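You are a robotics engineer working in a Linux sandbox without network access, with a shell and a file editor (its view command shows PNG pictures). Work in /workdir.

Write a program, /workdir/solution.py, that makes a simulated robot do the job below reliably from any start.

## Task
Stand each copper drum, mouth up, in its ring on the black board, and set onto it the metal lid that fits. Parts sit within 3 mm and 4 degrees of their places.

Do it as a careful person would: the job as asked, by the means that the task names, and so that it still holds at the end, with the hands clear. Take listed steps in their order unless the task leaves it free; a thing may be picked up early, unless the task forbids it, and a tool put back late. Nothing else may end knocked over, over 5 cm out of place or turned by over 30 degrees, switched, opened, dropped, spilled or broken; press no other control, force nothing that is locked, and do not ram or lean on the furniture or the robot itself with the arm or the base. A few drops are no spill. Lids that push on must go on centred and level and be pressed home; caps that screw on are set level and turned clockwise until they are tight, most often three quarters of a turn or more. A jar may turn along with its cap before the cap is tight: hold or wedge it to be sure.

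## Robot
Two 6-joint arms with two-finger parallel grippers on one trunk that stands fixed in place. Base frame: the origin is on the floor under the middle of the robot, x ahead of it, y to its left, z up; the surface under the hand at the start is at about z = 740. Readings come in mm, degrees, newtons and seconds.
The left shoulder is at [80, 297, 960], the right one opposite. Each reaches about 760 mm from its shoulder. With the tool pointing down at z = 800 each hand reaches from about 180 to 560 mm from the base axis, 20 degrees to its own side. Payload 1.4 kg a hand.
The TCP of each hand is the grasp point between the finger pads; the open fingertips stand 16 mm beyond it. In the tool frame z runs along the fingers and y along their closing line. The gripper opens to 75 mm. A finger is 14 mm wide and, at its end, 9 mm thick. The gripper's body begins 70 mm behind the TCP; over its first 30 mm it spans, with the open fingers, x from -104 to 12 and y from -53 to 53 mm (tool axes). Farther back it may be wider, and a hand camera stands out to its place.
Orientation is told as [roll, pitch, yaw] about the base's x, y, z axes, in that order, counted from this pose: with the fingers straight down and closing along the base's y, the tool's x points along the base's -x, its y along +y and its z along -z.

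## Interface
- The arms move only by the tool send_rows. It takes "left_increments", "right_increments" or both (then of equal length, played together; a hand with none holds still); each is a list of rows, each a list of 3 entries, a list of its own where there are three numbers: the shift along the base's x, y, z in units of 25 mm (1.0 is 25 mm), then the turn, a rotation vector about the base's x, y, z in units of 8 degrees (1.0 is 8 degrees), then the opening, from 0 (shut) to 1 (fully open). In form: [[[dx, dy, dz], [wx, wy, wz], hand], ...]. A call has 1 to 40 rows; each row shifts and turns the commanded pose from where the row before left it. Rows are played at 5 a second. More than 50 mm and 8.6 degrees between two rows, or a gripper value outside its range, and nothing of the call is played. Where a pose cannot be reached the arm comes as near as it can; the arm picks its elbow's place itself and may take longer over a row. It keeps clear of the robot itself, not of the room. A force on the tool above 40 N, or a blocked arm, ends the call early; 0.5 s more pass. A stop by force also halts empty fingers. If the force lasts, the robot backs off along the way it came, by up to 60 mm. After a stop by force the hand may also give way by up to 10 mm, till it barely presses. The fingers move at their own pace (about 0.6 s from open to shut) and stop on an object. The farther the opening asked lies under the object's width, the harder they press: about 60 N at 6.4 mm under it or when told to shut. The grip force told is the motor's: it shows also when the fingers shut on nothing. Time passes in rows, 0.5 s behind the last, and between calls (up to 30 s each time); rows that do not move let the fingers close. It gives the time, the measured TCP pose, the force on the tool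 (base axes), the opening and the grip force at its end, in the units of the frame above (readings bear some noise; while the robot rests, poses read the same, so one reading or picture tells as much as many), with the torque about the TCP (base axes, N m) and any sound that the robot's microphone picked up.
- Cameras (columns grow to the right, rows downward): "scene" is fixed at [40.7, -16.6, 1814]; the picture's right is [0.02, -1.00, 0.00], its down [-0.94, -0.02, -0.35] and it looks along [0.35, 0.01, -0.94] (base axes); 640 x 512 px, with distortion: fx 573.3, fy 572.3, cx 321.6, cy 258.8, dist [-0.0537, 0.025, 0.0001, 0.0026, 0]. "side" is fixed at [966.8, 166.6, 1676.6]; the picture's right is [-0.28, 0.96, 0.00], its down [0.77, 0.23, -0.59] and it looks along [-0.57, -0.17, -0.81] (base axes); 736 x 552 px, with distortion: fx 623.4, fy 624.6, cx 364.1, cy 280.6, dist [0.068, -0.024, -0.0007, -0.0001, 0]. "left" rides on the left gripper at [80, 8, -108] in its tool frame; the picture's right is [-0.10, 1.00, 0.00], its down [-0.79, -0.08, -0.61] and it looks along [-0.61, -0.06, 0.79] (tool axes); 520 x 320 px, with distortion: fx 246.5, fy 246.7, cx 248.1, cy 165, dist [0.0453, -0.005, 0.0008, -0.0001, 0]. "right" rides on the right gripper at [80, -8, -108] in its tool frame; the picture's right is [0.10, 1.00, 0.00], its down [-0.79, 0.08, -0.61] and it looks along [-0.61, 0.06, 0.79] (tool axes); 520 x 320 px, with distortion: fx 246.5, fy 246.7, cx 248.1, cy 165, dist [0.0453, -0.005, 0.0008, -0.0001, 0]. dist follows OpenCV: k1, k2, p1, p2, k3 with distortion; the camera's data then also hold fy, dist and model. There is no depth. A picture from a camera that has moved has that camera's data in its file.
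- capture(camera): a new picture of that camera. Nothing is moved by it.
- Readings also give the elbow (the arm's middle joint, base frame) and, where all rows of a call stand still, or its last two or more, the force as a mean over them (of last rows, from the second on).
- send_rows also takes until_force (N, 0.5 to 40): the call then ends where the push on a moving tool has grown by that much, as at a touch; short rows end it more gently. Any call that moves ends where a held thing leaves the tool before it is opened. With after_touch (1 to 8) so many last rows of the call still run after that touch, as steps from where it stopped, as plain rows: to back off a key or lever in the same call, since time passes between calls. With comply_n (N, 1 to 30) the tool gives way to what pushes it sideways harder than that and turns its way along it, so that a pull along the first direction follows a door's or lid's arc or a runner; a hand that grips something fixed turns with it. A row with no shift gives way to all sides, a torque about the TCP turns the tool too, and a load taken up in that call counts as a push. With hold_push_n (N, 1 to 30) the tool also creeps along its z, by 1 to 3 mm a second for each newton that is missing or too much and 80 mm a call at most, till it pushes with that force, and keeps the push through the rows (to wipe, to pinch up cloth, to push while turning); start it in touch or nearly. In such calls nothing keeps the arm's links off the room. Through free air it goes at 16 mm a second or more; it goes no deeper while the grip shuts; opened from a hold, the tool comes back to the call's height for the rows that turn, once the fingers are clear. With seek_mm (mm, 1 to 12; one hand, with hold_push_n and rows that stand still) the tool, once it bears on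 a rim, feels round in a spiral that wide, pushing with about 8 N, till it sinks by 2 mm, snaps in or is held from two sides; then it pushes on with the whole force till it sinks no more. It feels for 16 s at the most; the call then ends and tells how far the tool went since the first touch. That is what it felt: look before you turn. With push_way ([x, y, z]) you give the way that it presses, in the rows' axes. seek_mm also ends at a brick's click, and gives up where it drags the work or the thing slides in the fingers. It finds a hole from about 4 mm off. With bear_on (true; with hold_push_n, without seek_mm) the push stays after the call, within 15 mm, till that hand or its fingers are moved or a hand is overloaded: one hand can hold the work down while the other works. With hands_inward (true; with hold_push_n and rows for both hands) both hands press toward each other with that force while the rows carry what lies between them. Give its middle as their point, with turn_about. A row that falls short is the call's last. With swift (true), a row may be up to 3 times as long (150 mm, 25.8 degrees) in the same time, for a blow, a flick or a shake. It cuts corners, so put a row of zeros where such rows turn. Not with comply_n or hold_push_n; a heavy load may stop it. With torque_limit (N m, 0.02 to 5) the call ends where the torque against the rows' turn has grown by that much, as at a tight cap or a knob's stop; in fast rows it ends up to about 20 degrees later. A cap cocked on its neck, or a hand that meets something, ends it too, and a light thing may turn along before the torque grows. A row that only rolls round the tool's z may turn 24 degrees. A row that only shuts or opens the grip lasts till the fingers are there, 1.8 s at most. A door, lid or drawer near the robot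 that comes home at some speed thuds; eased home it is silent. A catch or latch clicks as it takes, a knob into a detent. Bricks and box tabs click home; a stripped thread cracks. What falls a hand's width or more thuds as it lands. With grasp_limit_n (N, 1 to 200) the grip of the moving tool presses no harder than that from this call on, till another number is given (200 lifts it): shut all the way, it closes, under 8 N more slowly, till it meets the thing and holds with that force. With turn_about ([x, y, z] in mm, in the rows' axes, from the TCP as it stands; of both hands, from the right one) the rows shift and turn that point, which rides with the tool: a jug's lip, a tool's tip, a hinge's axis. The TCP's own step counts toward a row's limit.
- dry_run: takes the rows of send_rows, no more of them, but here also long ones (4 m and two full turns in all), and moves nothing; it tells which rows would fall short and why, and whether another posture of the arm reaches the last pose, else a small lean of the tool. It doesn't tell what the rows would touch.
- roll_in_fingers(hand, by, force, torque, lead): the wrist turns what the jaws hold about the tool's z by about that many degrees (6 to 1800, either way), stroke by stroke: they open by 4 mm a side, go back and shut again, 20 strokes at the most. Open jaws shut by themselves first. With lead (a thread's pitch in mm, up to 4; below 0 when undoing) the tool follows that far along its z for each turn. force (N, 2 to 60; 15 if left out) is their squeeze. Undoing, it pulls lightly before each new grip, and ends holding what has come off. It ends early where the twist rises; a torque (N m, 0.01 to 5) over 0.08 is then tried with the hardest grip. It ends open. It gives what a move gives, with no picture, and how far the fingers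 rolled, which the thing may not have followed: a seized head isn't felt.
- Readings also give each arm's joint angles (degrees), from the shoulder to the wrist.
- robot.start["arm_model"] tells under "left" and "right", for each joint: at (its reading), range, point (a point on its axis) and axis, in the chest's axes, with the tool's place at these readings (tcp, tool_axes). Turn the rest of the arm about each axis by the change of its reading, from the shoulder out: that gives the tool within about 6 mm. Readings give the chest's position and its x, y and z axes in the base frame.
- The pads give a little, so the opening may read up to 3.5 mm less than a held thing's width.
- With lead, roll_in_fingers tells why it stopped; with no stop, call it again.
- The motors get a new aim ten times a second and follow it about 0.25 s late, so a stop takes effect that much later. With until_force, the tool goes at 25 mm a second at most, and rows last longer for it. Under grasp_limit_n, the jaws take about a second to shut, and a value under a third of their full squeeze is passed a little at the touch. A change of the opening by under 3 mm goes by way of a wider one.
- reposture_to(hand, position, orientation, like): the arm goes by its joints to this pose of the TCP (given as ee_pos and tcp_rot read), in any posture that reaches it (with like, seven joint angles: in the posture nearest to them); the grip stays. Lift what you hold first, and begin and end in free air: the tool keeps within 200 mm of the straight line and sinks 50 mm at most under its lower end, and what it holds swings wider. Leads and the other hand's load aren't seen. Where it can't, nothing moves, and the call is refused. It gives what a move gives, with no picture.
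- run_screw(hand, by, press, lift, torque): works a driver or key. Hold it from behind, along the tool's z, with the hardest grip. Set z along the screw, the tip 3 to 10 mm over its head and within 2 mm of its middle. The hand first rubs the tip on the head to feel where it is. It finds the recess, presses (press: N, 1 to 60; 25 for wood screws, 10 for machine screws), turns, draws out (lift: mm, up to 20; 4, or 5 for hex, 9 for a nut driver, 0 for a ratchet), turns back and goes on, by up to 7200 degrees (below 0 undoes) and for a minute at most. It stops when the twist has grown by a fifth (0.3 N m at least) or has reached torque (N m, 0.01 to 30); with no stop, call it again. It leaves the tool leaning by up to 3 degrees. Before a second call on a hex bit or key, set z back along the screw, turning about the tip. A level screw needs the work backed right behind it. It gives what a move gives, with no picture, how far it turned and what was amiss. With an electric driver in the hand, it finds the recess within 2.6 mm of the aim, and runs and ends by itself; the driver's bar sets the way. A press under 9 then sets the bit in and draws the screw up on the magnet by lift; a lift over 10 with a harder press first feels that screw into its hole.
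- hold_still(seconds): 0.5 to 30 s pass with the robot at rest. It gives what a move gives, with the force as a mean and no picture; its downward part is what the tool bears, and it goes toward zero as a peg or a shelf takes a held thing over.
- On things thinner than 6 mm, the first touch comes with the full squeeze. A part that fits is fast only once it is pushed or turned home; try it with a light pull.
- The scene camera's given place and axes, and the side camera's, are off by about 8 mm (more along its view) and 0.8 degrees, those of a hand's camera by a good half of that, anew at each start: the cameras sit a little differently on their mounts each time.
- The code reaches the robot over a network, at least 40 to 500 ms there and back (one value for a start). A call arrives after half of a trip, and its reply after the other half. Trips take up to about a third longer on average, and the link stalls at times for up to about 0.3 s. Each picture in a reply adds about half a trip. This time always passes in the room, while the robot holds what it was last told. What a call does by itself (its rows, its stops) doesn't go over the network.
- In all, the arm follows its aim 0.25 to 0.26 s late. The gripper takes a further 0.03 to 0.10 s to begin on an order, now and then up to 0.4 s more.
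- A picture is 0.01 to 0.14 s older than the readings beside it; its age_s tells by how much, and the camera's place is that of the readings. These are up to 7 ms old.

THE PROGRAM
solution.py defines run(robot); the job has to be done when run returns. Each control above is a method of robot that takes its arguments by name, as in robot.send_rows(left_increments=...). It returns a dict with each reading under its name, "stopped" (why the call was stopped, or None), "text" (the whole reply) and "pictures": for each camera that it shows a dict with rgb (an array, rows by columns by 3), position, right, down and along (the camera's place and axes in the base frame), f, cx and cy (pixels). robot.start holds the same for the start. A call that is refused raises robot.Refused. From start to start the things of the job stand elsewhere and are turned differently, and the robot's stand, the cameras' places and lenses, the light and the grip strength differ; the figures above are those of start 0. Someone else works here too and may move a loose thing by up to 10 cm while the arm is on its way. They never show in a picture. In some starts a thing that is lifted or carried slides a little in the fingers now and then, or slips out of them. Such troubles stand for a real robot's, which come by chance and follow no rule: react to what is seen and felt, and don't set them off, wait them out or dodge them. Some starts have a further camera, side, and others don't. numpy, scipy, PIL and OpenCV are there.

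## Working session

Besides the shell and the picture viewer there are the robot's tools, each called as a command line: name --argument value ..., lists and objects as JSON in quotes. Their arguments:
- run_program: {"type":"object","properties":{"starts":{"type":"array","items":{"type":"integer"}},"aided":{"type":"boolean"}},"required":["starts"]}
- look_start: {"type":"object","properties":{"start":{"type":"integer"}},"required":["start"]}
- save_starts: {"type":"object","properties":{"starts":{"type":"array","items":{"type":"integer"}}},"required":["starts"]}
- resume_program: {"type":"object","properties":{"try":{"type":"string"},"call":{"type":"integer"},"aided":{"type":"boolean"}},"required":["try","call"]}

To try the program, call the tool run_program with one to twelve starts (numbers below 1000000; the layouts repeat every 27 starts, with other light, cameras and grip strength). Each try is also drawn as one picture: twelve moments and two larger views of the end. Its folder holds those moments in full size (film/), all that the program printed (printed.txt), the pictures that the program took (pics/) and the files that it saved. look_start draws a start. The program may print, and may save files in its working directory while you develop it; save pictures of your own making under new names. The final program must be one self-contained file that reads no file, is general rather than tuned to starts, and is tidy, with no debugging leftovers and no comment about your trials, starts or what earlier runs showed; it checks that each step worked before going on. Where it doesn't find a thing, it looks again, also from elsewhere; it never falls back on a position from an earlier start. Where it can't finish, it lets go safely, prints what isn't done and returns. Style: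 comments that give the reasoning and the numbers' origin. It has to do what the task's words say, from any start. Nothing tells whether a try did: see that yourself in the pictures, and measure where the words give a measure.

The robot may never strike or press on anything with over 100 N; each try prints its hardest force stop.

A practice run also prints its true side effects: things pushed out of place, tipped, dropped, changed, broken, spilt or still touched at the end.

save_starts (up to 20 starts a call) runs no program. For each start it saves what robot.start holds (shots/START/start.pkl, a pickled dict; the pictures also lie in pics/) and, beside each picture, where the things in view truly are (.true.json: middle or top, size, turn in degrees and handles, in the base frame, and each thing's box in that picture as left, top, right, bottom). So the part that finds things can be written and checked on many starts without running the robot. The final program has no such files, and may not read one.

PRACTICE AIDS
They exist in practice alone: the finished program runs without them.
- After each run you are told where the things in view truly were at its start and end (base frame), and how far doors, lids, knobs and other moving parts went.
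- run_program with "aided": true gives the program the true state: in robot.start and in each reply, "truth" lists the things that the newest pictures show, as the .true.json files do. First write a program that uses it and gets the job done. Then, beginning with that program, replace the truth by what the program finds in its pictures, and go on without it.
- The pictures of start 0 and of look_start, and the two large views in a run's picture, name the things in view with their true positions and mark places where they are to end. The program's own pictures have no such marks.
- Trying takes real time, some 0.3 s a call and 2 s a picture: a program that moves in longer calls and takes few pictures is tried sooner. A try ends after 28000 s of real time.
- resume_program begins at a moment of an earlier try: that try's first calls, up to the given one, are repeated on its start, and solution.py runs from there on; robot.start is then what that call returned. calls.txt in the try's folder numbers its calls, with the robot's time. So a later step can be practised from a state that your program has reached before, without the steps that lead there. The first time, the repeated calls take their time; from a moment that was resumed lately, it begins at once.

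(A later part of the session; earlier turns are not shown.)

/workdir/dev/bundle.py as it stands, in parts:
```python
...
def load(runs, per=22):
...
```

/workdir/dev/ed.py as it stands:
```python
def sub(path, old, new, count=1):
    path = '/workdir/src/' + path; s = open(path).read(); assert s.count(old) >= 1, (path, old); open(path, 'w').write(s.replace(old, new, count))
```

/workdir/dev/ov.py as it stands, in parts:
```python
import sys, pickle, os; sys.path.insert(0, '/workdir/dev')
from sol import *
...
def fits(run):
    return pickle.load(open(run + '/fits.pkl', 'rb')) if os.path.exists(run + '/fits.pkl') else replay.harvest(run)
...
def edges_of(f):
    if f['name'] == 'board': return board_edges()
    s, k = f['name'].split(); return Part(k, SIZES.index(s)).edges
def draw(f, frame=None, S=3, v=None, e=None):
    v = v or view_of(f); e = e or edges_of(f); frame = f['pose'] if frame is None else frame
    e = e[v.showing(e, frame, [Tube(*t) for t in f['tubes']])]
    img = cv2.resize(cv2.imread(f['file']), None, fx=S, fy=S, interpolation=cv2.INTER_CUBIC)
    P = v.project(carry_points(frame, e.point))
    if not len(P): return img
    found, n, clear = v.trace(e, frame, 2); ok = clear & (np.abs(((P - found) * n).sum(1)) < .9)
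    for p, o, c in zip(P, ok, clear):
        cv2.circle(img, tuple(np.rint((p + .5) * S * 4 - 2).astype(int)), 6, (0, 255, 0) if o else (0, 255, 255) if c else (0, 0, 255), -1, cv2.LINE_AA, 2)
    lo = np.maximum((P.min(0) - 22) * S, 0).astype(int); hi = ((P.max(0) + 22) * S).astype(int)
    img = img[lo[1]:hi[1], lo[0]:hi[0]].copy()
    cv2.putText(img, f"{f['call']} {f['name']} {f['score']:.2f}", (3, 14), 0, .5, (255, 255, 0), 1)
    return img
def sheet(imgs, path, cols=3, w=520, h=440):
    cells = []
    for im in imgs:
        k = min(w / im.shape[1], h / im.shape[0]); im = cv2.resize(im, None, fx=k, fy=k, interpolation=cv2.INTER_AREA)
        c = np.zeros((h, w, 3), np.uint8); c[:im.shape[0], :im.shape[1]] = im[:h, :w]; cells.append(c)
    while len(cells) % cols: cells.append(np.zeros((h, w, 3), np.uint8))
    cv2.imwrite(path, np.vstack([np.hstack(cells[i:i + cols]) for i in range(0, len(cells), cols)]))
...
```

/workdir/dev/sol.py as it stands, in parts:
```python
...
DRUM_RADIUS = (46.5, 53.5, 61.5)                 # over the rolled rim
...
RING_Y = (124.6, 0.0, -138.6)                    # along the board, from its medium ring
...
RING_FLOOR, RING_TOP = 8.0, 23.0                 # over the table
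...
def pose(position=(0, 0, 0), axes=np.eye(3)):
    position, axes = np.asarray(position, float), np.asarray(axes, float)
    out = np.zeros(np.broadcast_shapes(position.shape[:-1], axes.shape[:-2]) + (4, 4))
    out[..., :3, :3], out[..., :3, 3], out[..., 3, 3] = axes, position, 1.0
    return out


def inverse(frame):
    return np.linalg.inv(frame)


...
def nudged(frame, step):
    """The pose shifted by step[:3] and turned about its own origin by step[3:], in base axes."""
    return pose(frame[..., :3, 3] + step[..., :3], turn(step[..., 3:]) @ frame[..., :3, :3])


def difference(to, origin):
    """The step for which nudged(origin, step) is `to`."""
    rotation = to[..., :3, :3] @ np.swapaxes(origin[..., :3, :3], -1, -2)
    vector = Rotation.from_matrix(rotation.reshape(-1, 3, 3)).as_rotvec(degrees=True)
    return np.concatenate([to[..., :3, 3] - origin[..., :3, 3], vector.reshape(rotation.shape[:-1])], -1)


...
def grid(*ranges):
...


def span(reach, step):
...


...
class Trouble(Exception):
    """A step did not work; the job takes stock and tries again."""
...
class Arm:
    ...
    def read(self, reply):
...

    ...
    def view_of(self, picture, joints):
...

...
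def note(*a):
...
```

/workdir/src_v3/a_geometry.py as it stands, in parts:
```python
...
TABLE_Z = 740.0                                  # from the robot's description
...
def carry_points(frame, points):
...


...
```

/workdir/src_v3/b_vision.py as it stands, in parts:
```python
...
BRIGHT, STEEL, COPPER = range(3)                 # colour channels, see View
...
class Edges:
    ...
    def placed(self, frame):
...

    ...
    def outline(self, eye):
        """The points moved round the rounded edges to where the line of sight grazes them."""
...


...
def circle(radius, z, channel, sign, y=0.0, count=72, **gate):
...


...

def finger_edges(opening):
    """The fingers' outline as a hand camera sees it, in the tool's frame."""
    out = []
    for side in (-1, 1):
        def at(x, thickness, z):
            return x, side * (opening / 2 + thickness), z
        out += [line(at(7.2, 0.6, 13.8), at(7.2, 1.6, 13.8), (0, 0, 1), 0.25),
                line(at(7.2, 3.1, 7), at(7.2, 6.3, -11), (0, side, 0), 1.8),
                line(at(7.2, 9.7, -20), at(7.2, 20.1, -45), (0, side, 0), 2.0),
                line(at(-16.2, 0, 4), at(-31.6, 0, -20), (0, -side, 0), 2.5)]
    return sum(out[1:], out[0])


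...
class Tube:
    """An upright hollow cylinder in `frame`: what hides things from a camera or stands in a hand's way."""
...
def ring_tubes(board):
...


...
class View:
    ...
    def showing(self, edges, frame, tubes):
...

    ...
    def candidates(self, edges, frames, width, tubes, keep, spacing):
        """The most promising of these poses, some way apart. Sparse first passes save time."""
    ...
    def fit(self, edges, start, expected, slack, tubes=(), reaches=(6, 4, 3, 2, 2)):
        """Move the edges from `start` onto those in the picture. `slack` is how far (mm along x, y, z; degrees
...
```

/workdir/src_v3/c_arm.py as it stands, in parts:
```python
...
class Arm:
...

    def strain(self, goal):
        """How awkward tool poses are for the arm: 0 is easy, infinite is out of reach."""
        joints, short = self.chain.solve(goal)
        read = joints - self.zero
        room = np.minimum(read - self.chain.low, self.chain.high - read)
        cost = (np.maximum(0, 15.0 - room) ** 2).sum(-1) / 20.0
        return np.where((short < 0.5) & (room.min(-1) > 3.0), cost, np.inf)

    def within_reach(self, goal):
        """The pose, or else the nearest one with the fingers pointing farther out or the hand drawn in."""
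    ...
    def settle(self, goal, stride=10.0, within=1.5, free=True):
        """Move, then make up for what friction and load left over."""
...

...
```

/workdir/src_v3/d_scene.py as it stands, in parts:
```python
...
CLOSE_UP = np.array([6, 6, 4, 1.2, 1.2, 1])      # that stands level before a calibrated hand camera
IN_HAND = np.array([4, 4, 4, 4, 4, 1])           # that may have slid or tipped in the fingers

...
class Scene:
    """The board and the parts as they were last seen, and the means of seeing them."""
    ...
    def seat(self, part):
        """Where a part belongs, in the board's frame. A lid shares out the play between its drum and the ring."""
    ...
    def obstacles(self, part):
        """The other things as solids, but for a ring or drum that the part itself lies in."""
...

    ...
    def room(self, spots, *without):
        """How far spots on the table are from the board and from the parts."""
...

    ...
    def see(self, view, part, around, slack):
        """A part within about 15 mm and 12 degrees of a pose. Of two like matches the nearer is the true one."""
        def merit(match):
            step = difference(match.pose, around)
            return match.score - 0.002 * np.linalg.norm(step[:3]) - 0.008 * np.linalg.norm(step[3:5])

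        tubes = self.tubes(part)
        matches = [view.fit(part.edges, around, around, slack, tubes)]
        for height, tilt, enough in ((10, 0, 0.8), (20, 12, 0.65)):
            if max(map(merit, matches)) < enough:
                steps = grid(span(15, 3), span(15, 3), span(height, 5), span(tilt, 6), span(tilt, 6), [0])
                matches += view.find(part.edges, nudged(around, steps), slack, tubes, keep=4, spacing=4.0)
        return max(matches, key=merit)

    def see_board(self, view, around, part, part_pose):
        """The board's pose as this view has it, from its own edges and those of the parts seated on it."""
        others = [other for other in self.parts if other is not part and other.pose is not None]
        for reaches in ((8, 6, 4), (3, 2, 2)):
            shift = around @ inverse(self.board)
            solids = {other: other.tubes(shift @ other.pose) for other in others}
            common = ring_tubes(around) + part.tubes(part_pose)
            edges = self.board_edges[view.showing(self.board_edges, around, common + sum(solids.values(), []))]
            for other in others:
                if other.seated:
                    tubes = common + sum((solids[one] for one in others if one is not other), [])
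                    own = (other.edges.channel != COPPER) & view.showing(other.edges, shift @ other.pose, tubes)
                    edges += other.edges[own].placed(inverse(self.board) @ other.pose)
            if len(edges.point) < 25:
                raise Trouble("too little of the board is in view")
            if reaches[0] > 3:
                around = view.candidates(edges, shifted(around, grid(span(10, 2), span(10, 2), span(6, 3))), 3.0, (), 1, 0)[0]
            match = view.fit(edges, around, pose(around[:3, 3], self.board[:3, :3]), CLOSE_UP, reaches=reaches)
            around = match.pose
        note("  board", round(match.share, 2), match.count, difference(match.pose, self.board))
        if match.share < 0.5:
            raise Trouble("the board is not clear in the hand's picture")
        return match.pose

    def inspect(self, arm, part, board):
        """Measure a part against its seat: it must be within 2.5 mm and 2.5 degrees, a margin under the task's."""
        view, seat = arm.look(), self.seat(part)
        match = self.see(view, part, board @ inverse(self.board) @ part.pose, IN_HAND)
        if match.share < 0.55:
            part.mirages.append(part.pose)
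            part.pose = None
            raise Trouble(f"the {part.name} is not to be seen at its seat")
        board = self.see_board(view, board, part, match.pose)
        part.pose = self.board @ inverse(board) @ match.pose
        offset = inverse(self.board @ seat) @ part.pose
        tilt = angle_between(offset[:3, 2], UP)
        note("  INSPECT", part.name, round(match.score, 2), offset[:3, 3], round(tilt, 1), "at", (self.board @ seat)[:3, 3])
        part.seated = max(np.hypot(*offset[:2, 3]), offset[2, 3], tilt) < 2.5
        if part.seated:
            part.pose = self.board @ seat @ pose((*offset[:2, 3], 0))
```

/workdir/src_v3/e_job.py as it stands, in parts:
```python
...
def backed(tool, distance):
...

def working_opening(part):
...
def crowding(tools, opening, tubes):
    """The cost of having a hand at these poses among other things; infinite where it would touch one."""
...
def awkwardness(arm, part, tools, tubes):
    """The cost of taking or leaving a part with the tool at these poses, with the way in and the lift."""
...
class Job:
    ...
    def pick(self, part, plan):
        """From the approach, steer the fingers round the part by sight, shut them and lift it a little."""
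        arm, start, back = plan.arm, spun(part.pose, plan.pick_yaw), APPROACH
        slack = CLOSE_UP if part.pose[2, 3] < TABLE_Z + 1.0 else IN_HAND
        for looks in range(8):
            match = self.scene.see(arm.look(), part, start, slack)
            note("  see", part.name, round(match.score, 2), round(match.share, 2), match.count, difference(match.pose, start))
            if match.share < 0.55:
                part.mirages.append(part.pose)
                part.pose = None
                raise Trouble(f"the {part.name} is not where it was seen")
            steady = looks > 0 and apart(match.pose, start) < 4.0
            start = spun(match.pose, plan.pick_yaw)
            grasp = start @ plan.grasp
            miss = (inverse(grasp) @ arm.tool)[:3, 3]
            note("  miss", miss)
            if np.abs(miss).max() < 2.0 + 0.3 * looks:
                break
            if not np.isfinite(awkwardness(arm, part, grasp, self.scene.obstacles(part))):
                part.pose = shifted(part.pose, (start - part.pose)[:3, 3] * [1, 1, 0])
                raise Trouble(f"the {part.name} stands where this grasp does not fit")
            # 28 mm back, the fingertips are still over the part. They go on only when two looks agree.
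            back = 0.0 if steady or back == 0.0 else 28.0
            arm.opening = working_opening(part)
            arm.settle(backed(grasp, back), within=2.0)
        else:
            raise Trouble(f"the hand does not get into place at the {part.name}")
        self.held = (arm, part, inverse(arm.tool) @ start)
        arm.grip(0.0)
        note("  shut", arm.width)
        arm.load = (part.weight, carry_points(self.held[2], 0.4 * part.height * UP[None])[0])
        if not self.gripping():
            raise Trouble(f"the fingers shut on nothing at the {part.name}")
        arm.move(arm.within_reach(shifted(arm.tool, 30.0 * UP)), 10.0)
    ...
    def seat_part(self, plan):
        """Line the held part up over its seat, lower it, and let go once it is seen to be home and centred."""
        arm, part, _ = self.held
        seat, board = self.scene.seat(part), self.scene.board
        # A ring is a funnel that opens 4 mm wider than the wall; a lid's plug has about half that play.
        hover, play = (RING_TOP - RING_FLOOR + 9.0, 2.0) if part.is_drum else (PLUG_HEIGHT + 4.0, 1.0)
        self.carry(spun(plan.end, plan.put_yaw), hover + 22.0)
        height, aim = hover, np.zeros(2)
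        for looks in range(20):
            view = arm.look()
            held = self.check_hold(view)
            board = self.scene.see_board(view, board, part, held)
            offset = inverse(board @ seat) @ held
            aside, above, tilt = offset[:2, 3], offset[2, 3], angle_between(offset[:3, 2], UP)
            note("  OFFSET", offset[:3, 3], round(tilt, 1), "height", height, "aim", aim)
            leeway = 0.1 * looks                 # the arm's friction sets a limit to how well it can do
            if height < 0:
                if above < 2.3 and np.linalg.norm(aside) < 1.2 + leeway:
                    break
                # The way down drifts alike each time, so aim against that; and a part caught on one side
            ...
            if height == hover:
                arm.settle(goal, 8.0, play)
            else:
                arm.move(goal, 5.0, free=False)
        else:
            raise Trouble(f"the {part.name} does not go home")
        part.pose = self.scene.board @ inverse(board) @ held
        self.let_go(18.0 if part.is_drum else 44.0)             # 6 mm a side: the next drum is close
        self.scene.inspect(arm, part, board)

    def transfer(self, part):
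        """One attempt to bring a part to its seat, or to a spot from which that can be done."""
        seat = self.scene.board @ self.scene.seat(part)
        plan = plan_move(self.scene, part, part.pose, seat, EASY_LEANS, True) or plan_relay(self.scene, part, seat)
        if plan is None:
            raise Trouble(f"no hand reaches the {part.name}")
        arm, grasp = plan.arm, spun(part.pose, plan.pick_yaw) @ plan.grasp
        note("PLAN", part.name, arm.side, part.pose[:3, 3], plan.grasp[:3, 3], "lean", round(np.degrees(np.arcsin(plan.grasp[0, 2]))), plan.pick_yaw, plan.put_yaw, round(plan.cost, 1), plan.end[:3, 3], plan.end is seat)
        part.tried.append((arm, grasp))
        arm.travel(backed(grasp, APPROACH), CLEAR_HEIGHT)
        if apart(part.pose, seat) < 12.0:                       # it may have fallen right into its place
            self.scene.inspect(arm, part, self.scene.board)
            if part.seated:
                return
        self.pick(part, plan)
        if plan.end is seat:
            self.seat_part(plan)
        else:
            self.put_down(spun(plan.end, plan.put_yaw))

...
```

```bash
cd /workdir && cat > /tmp/e1.py <<'EOF'
import sys,re; sys.path.insert(0,'/workdir/dev')
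from ed import sub
s=open('/workdir/src/d_scene.py').read()
a=s.index('    def see_board('); b=s.index('    def inspect(')
s=s[:a]+'''    def landmarks(self, view, board, part, part_pose):
        """The edges of the board, of its rings and of the other parts seated on it that this view shows."""
        shift = board @ inverse(self.board)
        solids = {other: other.tubes(shift @ other.pose) for other in self.parts
                  if other is not part and other.pose is not None}
        common = ring_tubes(board) + part.tubes(part_pose)
        edges = self.board_edges + ring_mouths()
        edges = edges[view.showing(edges, board, common + sum(solids.values(), []))]
        for other in solids:
            if other.seated:
                tubes = common + sum((solids[one] for one in solids if one is not other), [])
                own = (other.edges.channel != COPPER) & view.showing(other.edges, shift @ other.pose, tubes)
                edges += other.edges[own].placed(inverse(self.board) @ other.pose)
        if len(edges.point) < 25:
            raise Trouble("too little of the board is in view")
        return edges

    def see_board(self, view, around, part, part_pose):
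        """The board's pose as this view has it. A ring's foot is easily taken for its top, so starts compete."""
        def fitted(edges, start, reaches):
            return view.fit(edges, start, pose(start[:3, 3], self.board[:3, :3]), CLOSE_UP, reaches=reaches)

        edges = self.landmarks(view, around, part, part_pose)
        steps = grid(span(10, 2), span(10, 2), span(6, 3), span(1.5, 1.5), span(1.5, 1.5), [0])
        starts = [around] + view.candidates(edges, nudged(self.board, steps), 3.0, (), 4, 2.5)
        match = max((fitted(edges, start, (6, 4, 3, 2)) for start in starts), key=lambda match: match.share)
        match = fitted(self.landmarks(view, match.pose, part, part_pose), match.pose, (3, 2, 2))
        note("  board", round(match.share, 2), match.count, difference(match.pose, self.board))
        if match.share < 0.5:
            raise Trouble("the board is not clear in the hand's picture")
        return match.pose

'''+s[b:]
open('/workdir/src/d_scene.py','w').write(s)
sub('b_vision.py','''def finger_edges(''','''def ring_mouths():
    """The rings' inner edges, which only a close picture tells from their outer ones."""
    mouths = [circle(radius + 2.7, RING_TOP + 0.3, BRIGHT, -1, y) for radius, y in zip(DRUM_RADIUS, RING_Y)]
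    return sum(mouths[1:], mouths[0])


def finger_edges(''')
EOF
python3 /tmp/e1.py && ./build.sh off && cat > dev/evalb.py <<'EOF'
"""see_board again on the logged pictures, from the logged estimate and from the nominal board"""
import sys, pickle, glob, time; sys.path.insert(0, '/workdir/dev')
import sol; from sol import *
import ov
last = {}
sol.note = lambda *a: last.update(a=a)
np.set_printoptions(suppress=True, linewidth=200, precision=1, floatmode='fixed', sign=' ')
class R: start = {'pictures': {}}
for r in sys.argv[1:]:
    D = []; t = time.process_time(); S = []
    for f in pickle.load(open(r + '/boards.pkl', 'rb')):
        sc = Scene(R, []); sc.board = f['scene_board']
        for p in sc.parts:
            p.pose, p.seated, _ = f['parts'][p.name]
            if p.name == f['part']: part = p
        v = ov.view_of(f); o = []
        for start in (f['board'], sc.board):
            b = sc.see_board(v, start, part, f['part_pose']); off = inverse(b @ f['seat']) @ f['part_pose']; o.append(off[:3, 3]); S.append(last['a'][1])
        old = (inverse(f['board'] @ f['seat']) @ f['part_pose'])[:3, 3]; D.append(o[0] - old)
        if np.abs(o[0] - o[1]).max() > .6 or (np.abs(o[0] - old).max() > 1.2 and not r.endswith('13')) or min(S[-2:]) < .8 or (r.endswith('13') and f['call'] in (120,128,185,188,198,352)): print('  ', f['call'], f['part'], 'old', old, 'new', *o, S[-2:])
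    print(r, len(D), 'median change', np.median(D, 0), np.median(np.abs(D), 0), 'share min', min(S), 'med', np.median(S), f'{(time.process_time() - t) / len(D) / 2:.2f}s', flush=True)
EOF
export OMP_NUM_THREADS=1; (python3 dev/evalb.py runs/012_start9 runs/012_start10 runs/012_start13 > /tmp/a.txt & python3 dev/evalb.py runs/012_start1[124567] > /tmp/b.txt; wait); cat /tmp/a.txt /tmp/b.txt
```

```text
   194 large lid old [  3.4   0.9  31.9] new [-1.0 -1.5 37.6] [-0.8 -1.4 37.5] [np.float64(0.83), np.float64(0.83)]
   198 large lid old [-1.5 -2.1 16.0] new [-2.9 -2.8 17.3] [-3.0 -2.8 17.4] [np.float64(0.8), np.float64(0.79)]
   205 large lid old [ 0.3 -0.1 10.8] new [-1.3 -0.7 12.2] [-1.1 -0.6 11.9] [np.float64(0.79), np.float64(0.79)]
runs/012_start9 30 median change [ 0.1  0.0  0.0] [ 0.1  0.0  0.1] share min 0.79 med 0.94 0.34s
runs/012_start10 28 median change [ 0.0 -0.0 -0.0] [ 0.0  0.0  0.0] share min 0.86 med 0.94 0.37s
   120 large drum old [ 0.4 -0.2  9.3] new [-0.6 -0.4  2.5] [-0.6 -0.4  2.5] [np.float64(0.99), np.float64(0.99)]
   128 large drum old [  2.6   0.1  12.4] new [ 1.6  0.4  3.2] [ 1.6  0.4  3.2] [np.float64(0.94), np.float64(0.94)]
   185 large drum old [ 1.8 -0.2  7.9] new [ 0.9 -0.3  1.2] [ 0.9 -0.3  1.2] [np.float64(0.94), np.float64(0.94)]
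   188 large drum old [ 1.1 -0.1 23.9] new [ 0.0 -0.6 15.5] [ 0.0 -0.6 15.5] [np.float64(0.96), np.float64(0.96)]
   198 large drum old [  0.2   0.4  13.3] new [-0.8  0.7  3.8] [-0.8  0.7  3.8] [np.float64(0.95), np.float64(0.95)]
   352 large drum old [ 4.5 -0.9  6.4] new [ 4.7 -0.9  6.6] [ 4.7 -0.9  6.6] [np.float64(0.94), np.float64(0.94)]
runs/012_start13 92 median change [-0.9  0.0 -8.1] [ 0.9  0.2  8.1] share min 0.86 med 0.95 0.34s
runs/012_start11 32 median change [ 0.1  0.0 -0.0] [ 0.1  0.0  0.0] share min 0.81 med 0.94 0.36s
runs/012_start12 29 median change [ 0.1  0.0 -0.0] [ 0.1  0.0  0.0] share min 0.89 med 0.98 0.40s
runs/012_start14 29 median change [ 0.0  0.0 -0.0] [ 0.0  0.0  0.0] share min 0.88 med 0.94 0.40s
runs/012_start15 27 median change [ 0.1  0.0 -0.0] [ 0.1  0.0  0.0] share min 0.92 med 0.95 0.39s
runs/012_start16 29 median change [-0.0 -0.0 -0.0] [ 0.0  0.0  0.1] share min 0.92 med 0.97 0.38s
runs/012_start17 30 median change [ 0.1  0.0 -0.0] [ 0.1  0.0  0.0] share min 0.9 med 0.935 0.38s
```

```bash
cd /workdir && awk '/^\[(18[0-9]|19[0-9]|20[0-9]|21[0-3]) /' runs/012_start9/printed.txt | grep -E "PLAN|OFFSET|board|INSP|mv" | cut -c1-140; cat > dev/ovb.py <<'EOF'
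import sys, pickle; sys.path.insert(0, '/workdir/dev')
import sol; from sol import *
import ov
np.set_printoptions(suppress=True, linewidth=200, precision=1)
sol.note = print
class R: start = {'pictures': {}}
imgs = []
for f in pickle.load(open(sys.argv[1] + '/boards.pkl', 'rb')):
    if str(f['call']) not in sys.argv[2:]: continue
    sc = Scene(R, []); sc.board = f['scene_board']
    for p in sc.parts:
        p.pose, p.seated, _ = f['parts'][p.name]
        if p.name == f['part']: part = p
    v = ov.view_of(f); b = sc.see_board(v, f['board'], part, f['part_pose'])
    for x in (f['board'], b): imgs.append(ov.draw(dict(f, tubes=[], name='', score=0), x, 3, v, sc.landmarks(v, x, part, f['part_pose'])))
ov.sheet(imgs, '/tmp/m.png', 2, 800, 520)
EOF
OMP_NUM_THREADS=1 python3 dev/ovb.py runs/012_start9 194 205
```

```text
[180 p 58]       mv r [ 567.7 -415.8  905. ] len 458.46 err [ 1.4  1.6  0.5  0.3 -0.3  0.2] F [-7.5, 2.1, -2.1]
[181 p 58]       mv r [ 567.7 -415.8  837.4] len 68.19 err [-0.8 -1.8  1.9 -0.  -0.2  0. ] F [0.4, 0.8, 2.1]
[183 p 59]       mv r [ 581.5 -420.   810.1] len 32.97 err [ 0.7 -0.4  1.5 -0.3 -0.2 -0.1] F [-3.6, 0.6, 1.3]
[185 p 60]       mv r [ 591.9 -419.   784.4] len 29.5 err [-2.7  0.4 -3.4 -0.   0.6  0.2] F [-8.4, 2.6, 0.8]
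[186 p 60]       mv r [ 591.9 -419.   784.4] len 4.35 err [ 2.2  0.6  1.4  0.2 -0.5  0.1] F [5.9, -0.8, -1.5]
[187 p 60]       mv r [ 591.9 -419.   784.4] len 2.67 err [-0.5 -0.   0.6 -0.1 -0.  -0.1] F [8.7, -2.1, -1.0]
[190 p 61]       mv r [ 590.9 -419.1  814.9] len 30.0 err [-1.7  0.9 -1.6  0.1  0.6 -0. ] F [-1.2, 0.8, -4.4]
[192 p 62]       mv r [ 589.2 -418.5  882. ] len 68.46 err [-1.5  0.3 -1.   0.1  0.4 -0. ] F [-8.2, 1.8, -5.2]
[193 p 62]       mv r [ 368.  -332.2  883. ] len 235.88 err [ 1.2 -1.1  4.7 -0.1 -0.6  0.1] F [3.7, -1.3, -1.1]
[194 p 63]   board 0.69 70 [-0.3 -3.4  4.3 -0.7 -0.7  0. ]
[194 p 63]   OFFSET [ 3.4  0.9 31.9] 1.0 height 11.0 aim [0. 0.]
[195 p 63]       mv r [ 366.  -334.   867.2] len 21.23 err [-1.4 -0.3 -0.5  0.1  0.6 -0.3] F [1.1, -2.0, 0.8]
[196 p 63]       mv r [ 366.  -334.   867.2] len 1.53 err [-0.  -0.5  3.2 -0.  -0.2  0.1] F [2.8, -1.1, -1.0]
[197 p 63]       mv r [ 366.  -334.   867.2] len 3.2 err [ 0.6 -0.1 -0.4  0.1 -0.2 -0.1] F [0.4, -0.2, 0.4]
[198 p 64]   board 0.77 69 [ 2.2 -1.1  0.4 -0.3 -0.6 -0.1]
[198 p 64]   OFFSET [-1.5 -2.1 16. ] 0.7 height 11.0 aim [0. 0.]
[199 p 64]       mv r [ 368.6 -332.5  862.2] len 5.66 err [-1.8 -0.4 -1.3  0.1  0.2 -0.1] F [-3.3, 0.3, -0.7]
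[200 p 64]       mv r [ 368.6 -332.5  862.2] len 2.26 err [-0.9 -0.  -1.2  0.1  0.3 -0.1] F [-4.4, 0.8, -2.1]
[201 p 64]       mv r [ 368.6 -332.5  862.2] len 1.48 err [ 1.  -0.2  0.7 -0.2 -0.1  0.1] F [-0.5, -0.4, -3.8]
[202 p 64]       mv r [ 368.6 -332.5  862.2] len 1.21 err [ 1.6  0.1  1.9 -0.  -0.5  0. ] F [3.4, -1.0, -0.9]
[203 p 65]   board 0.86 69 [ 3.2 -0.2 -0.6 -0.2 -0.7 -0. ]
[203 p 65]   OFFSET [ 0.4 -1.1 13.8] 0.3 height 11.0 aim [0. 0.]
[204 p 65]       mv r [ 369.6 -331.8  861.3] len 2.96 err [-0.9 -0.1  0.1 -0.1 -0.  -0. ] F [0.1, -1.0, 0.8]
[205 p 66]   board 0.78 68 [ 2.2 -0.6  0.1 -0.3 -0.6 -0.1]
[205 p 66]   OFFSET [ 0.3 -0.1 10.8] 0.2 height 11.0 aim [0. 0.]
[206 p 66]       mv r [ 368.7 -332.   847.4] len 14.37 err [ 1.  -0.3  2.8  0.1 -0.2 -0. ] F [-0.2, -0.7, 3.7]
[207 p 67]   board 0.83 65 [ 3.  -0.8 -0.9 -0.4 -0.5 -0.1]
[207 p 67]   OFFSET [ 0.4 -0.4  0.4] 0.2 height -3.6 aim [0. 0.]
[210 p 67]       mv r [ 355.7 -329.6  887.9] len 40.0 err [ 2.  -0.3  1.9  0.  -0.5  0.1] F [2.1, -1.2, -2.1]
[211 p 68]   board 0.82 95 [ 2.9 -1.1  0.4 -0.4 -0.6 -0.1]
[211 p 68]   INSPECT large lid 0.76 [ 1.  -0.2 -0.5] 0.5 at [ 368.6 -332.1  809. ]
[212 p 68]       mv r [ 357.7 -330.1  905. ] len 14.87 err [ 0.3  0.4  0.8  0.  -0.3  0. ] F [-1.3, -0.7, -2.9]
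[213 p 68]       mv r [ 137.2 -537.8 1000. ] len 317.74 err [ 0.2 -0.5 -1.7  0.4  0.1  0.1] F [-0.1, 3.2, -1.5]
  board 0.83 76 [ 3.6 -0.3 -0.5 -0.3 -0.4 -0. ]
  board 0.79 75 [ 3.2  0.2 -1.  -0.2 -0.6  0.1]
```

View /tmp/m.png

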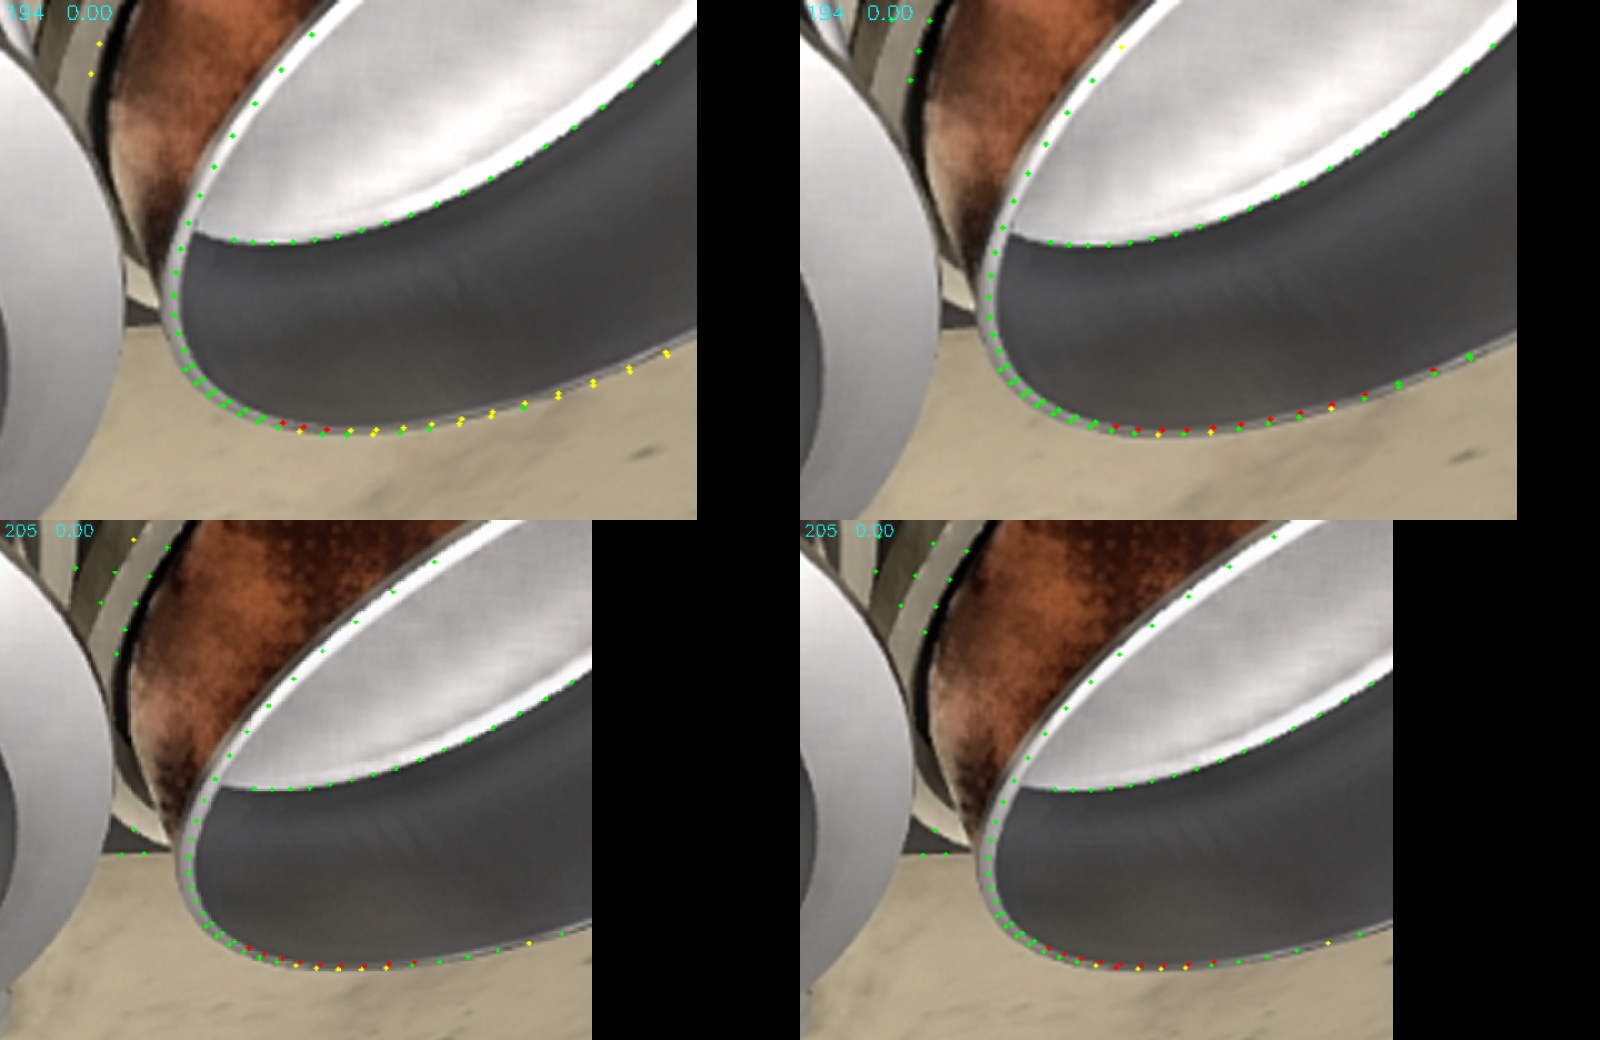

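```bash
cd /workdir && cat > /tmp/e1.py <<'EOF'
import sys,re; sys.path.insert(0,'/workdir/dev')
from ed import sub
sub('c_arm.py','''        cost = (np.maximum(0, 15.0 - room) ** 2).sum(-1) / 20.0
        return np.where((short < 0.5) & (room.min(-1) > 3.0), cost, np.inf)
''','''        # With 8 degrees to spare in each joint, the arm can still follow a thing that is 10 mm off.
        cost = (np.maximum(0, 15.0 - room) ** 2 / 20.0 + 3.0 * np.maximum(0, 8.0 - room)).sum(-1)
        return np.where((short < 0.5) & (room.min(-1) > spare), cost, np.inf)
''')
sub('c_arm.py','def strain(self, goal):','def strain(self, goal, spare=3.0):')
sub('e_job.py','''            if not np.isfinite(awkwardness(arm, part, grasp, self.scene.obstacles(part))):
''','''            if np.isinf(crowding(grasp, working_opening(part), self.scene.obstacles(part)) + arm.strain(grasp, 0.0)):
''')
sub('e_job.py','''            arm.settle(backed(grasp, back), within=2.0)
''','''            arm.settle(arm.within_reach(backed(grasp, back)) if back else grasp, within=2.0)
''')
sub('d_scene.py','def see_board(self, view, around, part, part_pose):','def see_board(self, view, part, part_pose):')
sub('d_scene.py','edges = self.landmarks(view, around, part, part_pose)','edges = self.landmarks(view, self.board, part, part_pose)')
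sub('d_scene.py','starts = [around] + view.candidates(','starts = [self.board] + view.candidates(')
sub('d_scene.py','def inspect(self, arm, part, board):','def inspect(self, arm, part, around):')
sub('d_scene.py','match = self.see(view, part, board @ inverse(self.board) @ part.pose, IN_HAND)','match = self.see(view, part, around, IN_HAND)')
sub('d_scene.py','board = self.see_board(view, board, part, match.pose)','board = self.see_board(view, part, match.pose)')
sub('e_job.py','board = self.scene.see_board(view, board, part, held)','board = self.scene.see_board(view, part, held)')
sub('e_job.py','seat, board = self.scene.seat(part), self.scene.board\n','seat = self.scene.seat(part)\n')
sub('e_job.py','self.scene.inspect(arm, part, board)','self.scene.inspect(arm, part, held)')
sub('e_job.py','self.scene.inspect(arm, part, self.scene.board)','self.scene.inspect(arm, part, part.pose)')
EOF
python3 /tmp/e1.py && ./build.sh && grep -h -B7 "does not fit" runs/012_start9/printed.txt runs/012_start17/printed.txt runs/012_start11/printed.txt | grep -E "PLAN|see|does not" | cut -c1-150
```

```text
[ 89 p 29]   see medium drum 0.81 0.91 138 [1.5 5.2 4.4 0.6 0.2 0. ]
[ 91 p 30]   see medium drum 0.89 0.97 131 [-1.   0.7  0.2 -0.2  0.3  0. ]
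A step did not work: the medium drum stands where this grasp does not fit.
[184 p 57] PLAN large lid right [ 674.9 -507.9  740. ] [ 0.  0. 41.] lean 45 -20.0 40.0 51.0 [425.  55. 740.] False
[187 p 58]   see large lid 0.7 0.83 144 [ 7.8  1.7  4.  -0.   0.7  0. ]
A step did not work: the large lid stands where this grasp does not fit.
[299 p 89]   see small lid 0.91 1.0 101 [ 0.8 -1.7  0.5  0.   0.1 -0. ]
A step did not work: the small lid stands where this grasp does not fit.
[ 65 p 24] PLAN medium drum left [617.   48.5 740. ] [-1.9 51.5 56. ] lean 30 10.0 -40.0 26.0 [395.  55. 740.] False
[ 68 p 25]   see medium drum 0.73 0.82 136 [ 2.6  0.7 -3.7  0.2 -0.3  0. ]
A step did not work: the medium drum stands where this grasp does not fit.
[ 85 p 29]   see medium drum 0.65 0.81 43 [  4.3  -4.6 -18.8   6.6  11.6  -0. ]
A step did not work: the medium drum stands where this grasp does not fit.
```

```bash
cd /workdir && awk '/^\[ (6[5-9]|7[0-9]|8[0-9]|9[0-9]) |^\[10[0-5]/' runs/012_start11/printed.txt | grep -E "PLAN|see|miss|did|held|shut" | cut -c1-140; OMP_NUM_THREADS=1 timeout 550 python3 dev/ov.py runs/012_start11 68:drum 82:drum 83:drum 85:drum
```

```text
[ 65 p 24] PLAN medium drum left [617.   48.5 740. ] [-1.9 51.5 56. ] lean 30 10.0 -40.0 26.0 [395.  55. 740.] False
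[ 68 p 25]   see medium drum 0.73 0.82 136 [ 2.6  0.7 -3.7  0.2 -0.3  0. ]
[ 68 p 25]   miss [  2.8   1.5 -63. ]
[ 72 p 26] PLAN medium drum left [619.6  49.2 740. ] [-0.8 51.5 56. ] lean 35 -10.0 -40.0 30.7 [395.  55. 740.] False
[ 75 p 27]   see medium drum 0.77 0.89 110 [-0.4 -1.1 -4.2  0.1 -0.   0. ]
[ 75 p 27]   miss [ -0.2   0.8 -61.8]
[ 80 p 28]   see medium drum 0.58 0.76 75 [ 1.2  1.9  0.9 -0.1  0.2  0. ]
[ 80 p 28]   miss [  3.3  -1.6 -27.7]
[ 85 p 29]   see medium drum 0.65 0.81 43 [  4.3  -4.6 -18.8   6.6  11.6  -0. ]
[ 85 p 29]   miss [ 12.7   9.2 -21.8]
[ 89 p 30] PLAN medium drum left [624.8  45.3 740. ] [ -0.8 -51.5  56. ] lean 35 -50.0 -50.0 31.0 [395.  55. 740.] False
[ 92 p 31]   see medium drum 0.76 0.86 111 [-6.3  1.9 -3.8  0.1  0.  -0. ]
[ 92 p 31]   miss [ -7.    5.  -59.7]
[ 94 p 32]   see medium drum 0.61 0.77 77 [ 0.1 -0.5  0.1 -0.   0.   0. ]
[ 94 p 32]   miss [ -0.5   1.3 -27.9]
[ 96 p 33]   see medium drum 0.63 0.81 54 [-0.7 -0.1  0.7  0.1 -0.2 -0. ]
[ 96 p 33]   miss [-0.5  0.5  1.2]
[ 97 p 33]   shut 4.1
[ 99 p 34]   held 0.78 0.94 53 4.0 [ 0.8 -1.9 -0.5 -0.3  0.3  0. ] tcp in part [ -1.6 -50.8  55.3]
[103 p 35]   held 0.56 0.75 52 4.1 [-0.  -0.7 -0.3 -0.3  0.2  0. ] tcp in part [ -1.9 -50.7  55.3]
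```

View /tmp/m.png

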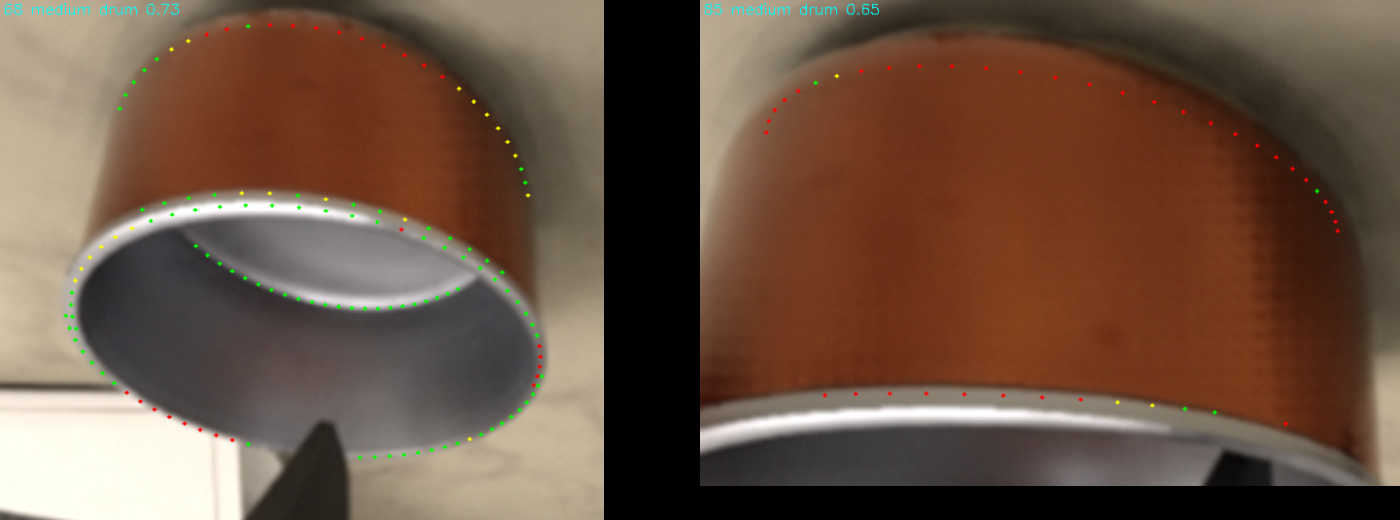

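```bash
cd /workdir && python3 - <<'EOF'
s=open('dev/ov.py').read()
s=s.replace("    e = e[v.showing(e, frame,","    e = e.outline(carry_points(inverse(frame), v.eye[None])[0]); e = e[v.showing(e, frame,")
open('dev/ov.py','w').write(s)
EOF
cat > /tmp/x.py <<'EOF'
import sys; sys.path.insert(0,'/workdir/dev')
from ov import *
np.set_printoptions(suppress=True, linewidth=200, precision=1)
F=fits('runs/012_start11'); g=lambda c:[f for f in F if f['call']==c and 'drum' in f['name']][0]
ims=[]
for c,s in ((80,80),(85,80),(96,96),(103,103)):
    f=g(c); v=view_of(f); e=edges_of(f); st=g(s)['pose']; m=v.fit(e,st,st,CLOSE_UP,[Tube(*t) for t in f['tubes']]); print(c,m.share,m.weakest,m.count,difference(m.pose,st))
    ims.append(draw(dict(f,score=m.score),m.pose))
sheet(ims,'/tmp/m.png',2,700,520)
EOF
python3 /tmp/x.py
```

```text
80 0.76 0.4827586206896552 75 [-0.  0.  0. -0.  0.  0.]
85 0.7076923076923077 0.22727272727272727 65 [-0.2  0.5  1.4  0.  -0.3 -0. ]
96 0.8148148148148148 0.6153846153846154 54 [ 0.  0. -0.  0. -0. -0.]
103 0.7358490566037735 0.5 53 [ 0.1 -0.1 -0.  -0.  -0.   0. ]
```

View /tmp/m.png

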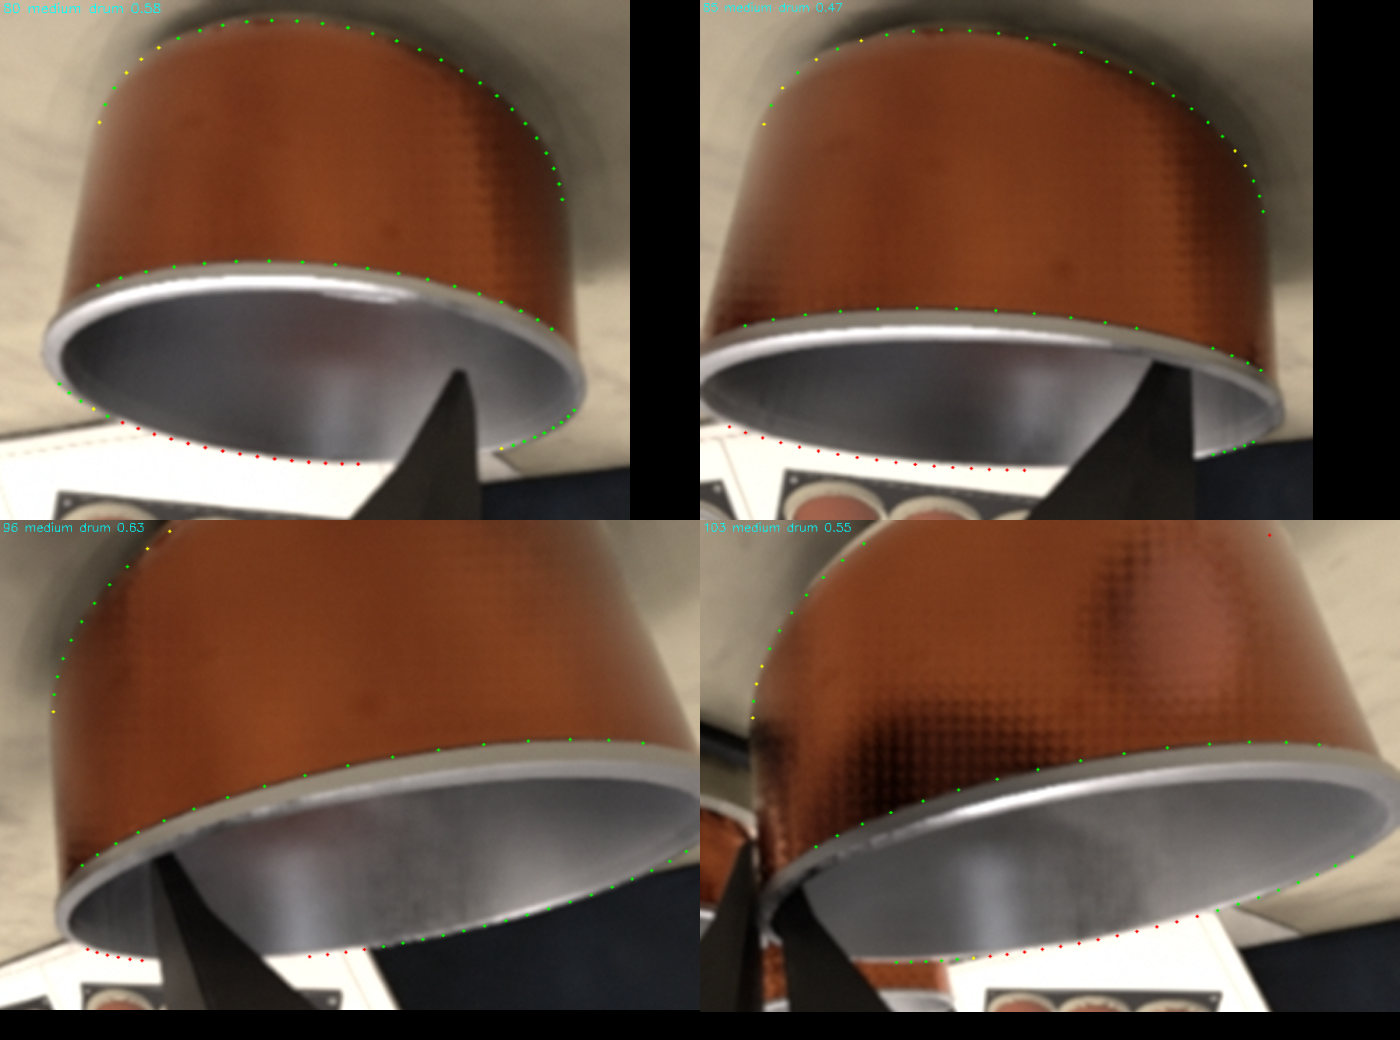

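```bash
cd /workdir && cat > /tmp/e1.py <<'EOF'
import sys,re; sys.path.insert(0,'/workdir/dev')
from ed import sub
sub('d_scene.py','''        for height, tilt, enough in ((10, 0, 0.8), (20, 12, 0.65)):
            if max(map(merit, matches)) < enough:
                steps = grid(span(15, 3), span(15, 3), span(height, 5), span(tilt, 6), span(tilt, 6), [0])
''','''        for tilts, enough in (([0], 0.8), (span(3 * slack[3], 6), 0.65)):
            if max(map(merit, matches)) < enough:
                steps = grid(span(15, 3), span(15, 3), span(2.5 * slack[2], 5), tilts, tilts, [0])
''')
sub('d_scene.py','A part within about 15 mm and 12 degrees of a pose.','A part within about three times the slack of a pose.')
sub('d_scene.py','''IN_HAND =''','''PERCHED = np.array([6, 6, 8, 4, 4, 1])           # that lies on other things before it
IN_HAND =''')
sub('d_scene.py','match = self.see(view, part, around, IN_HAND)','match = self.see(view, part, around, PERCHED)')
sub('e_job.py','< TABLE_Z + 1.0 else IN_HAND','< TABLE_Z + 1.0 else PERCHED')
EOF
python3 /tmp/e1.py && ./build.sh
```

```text
(no output)
```

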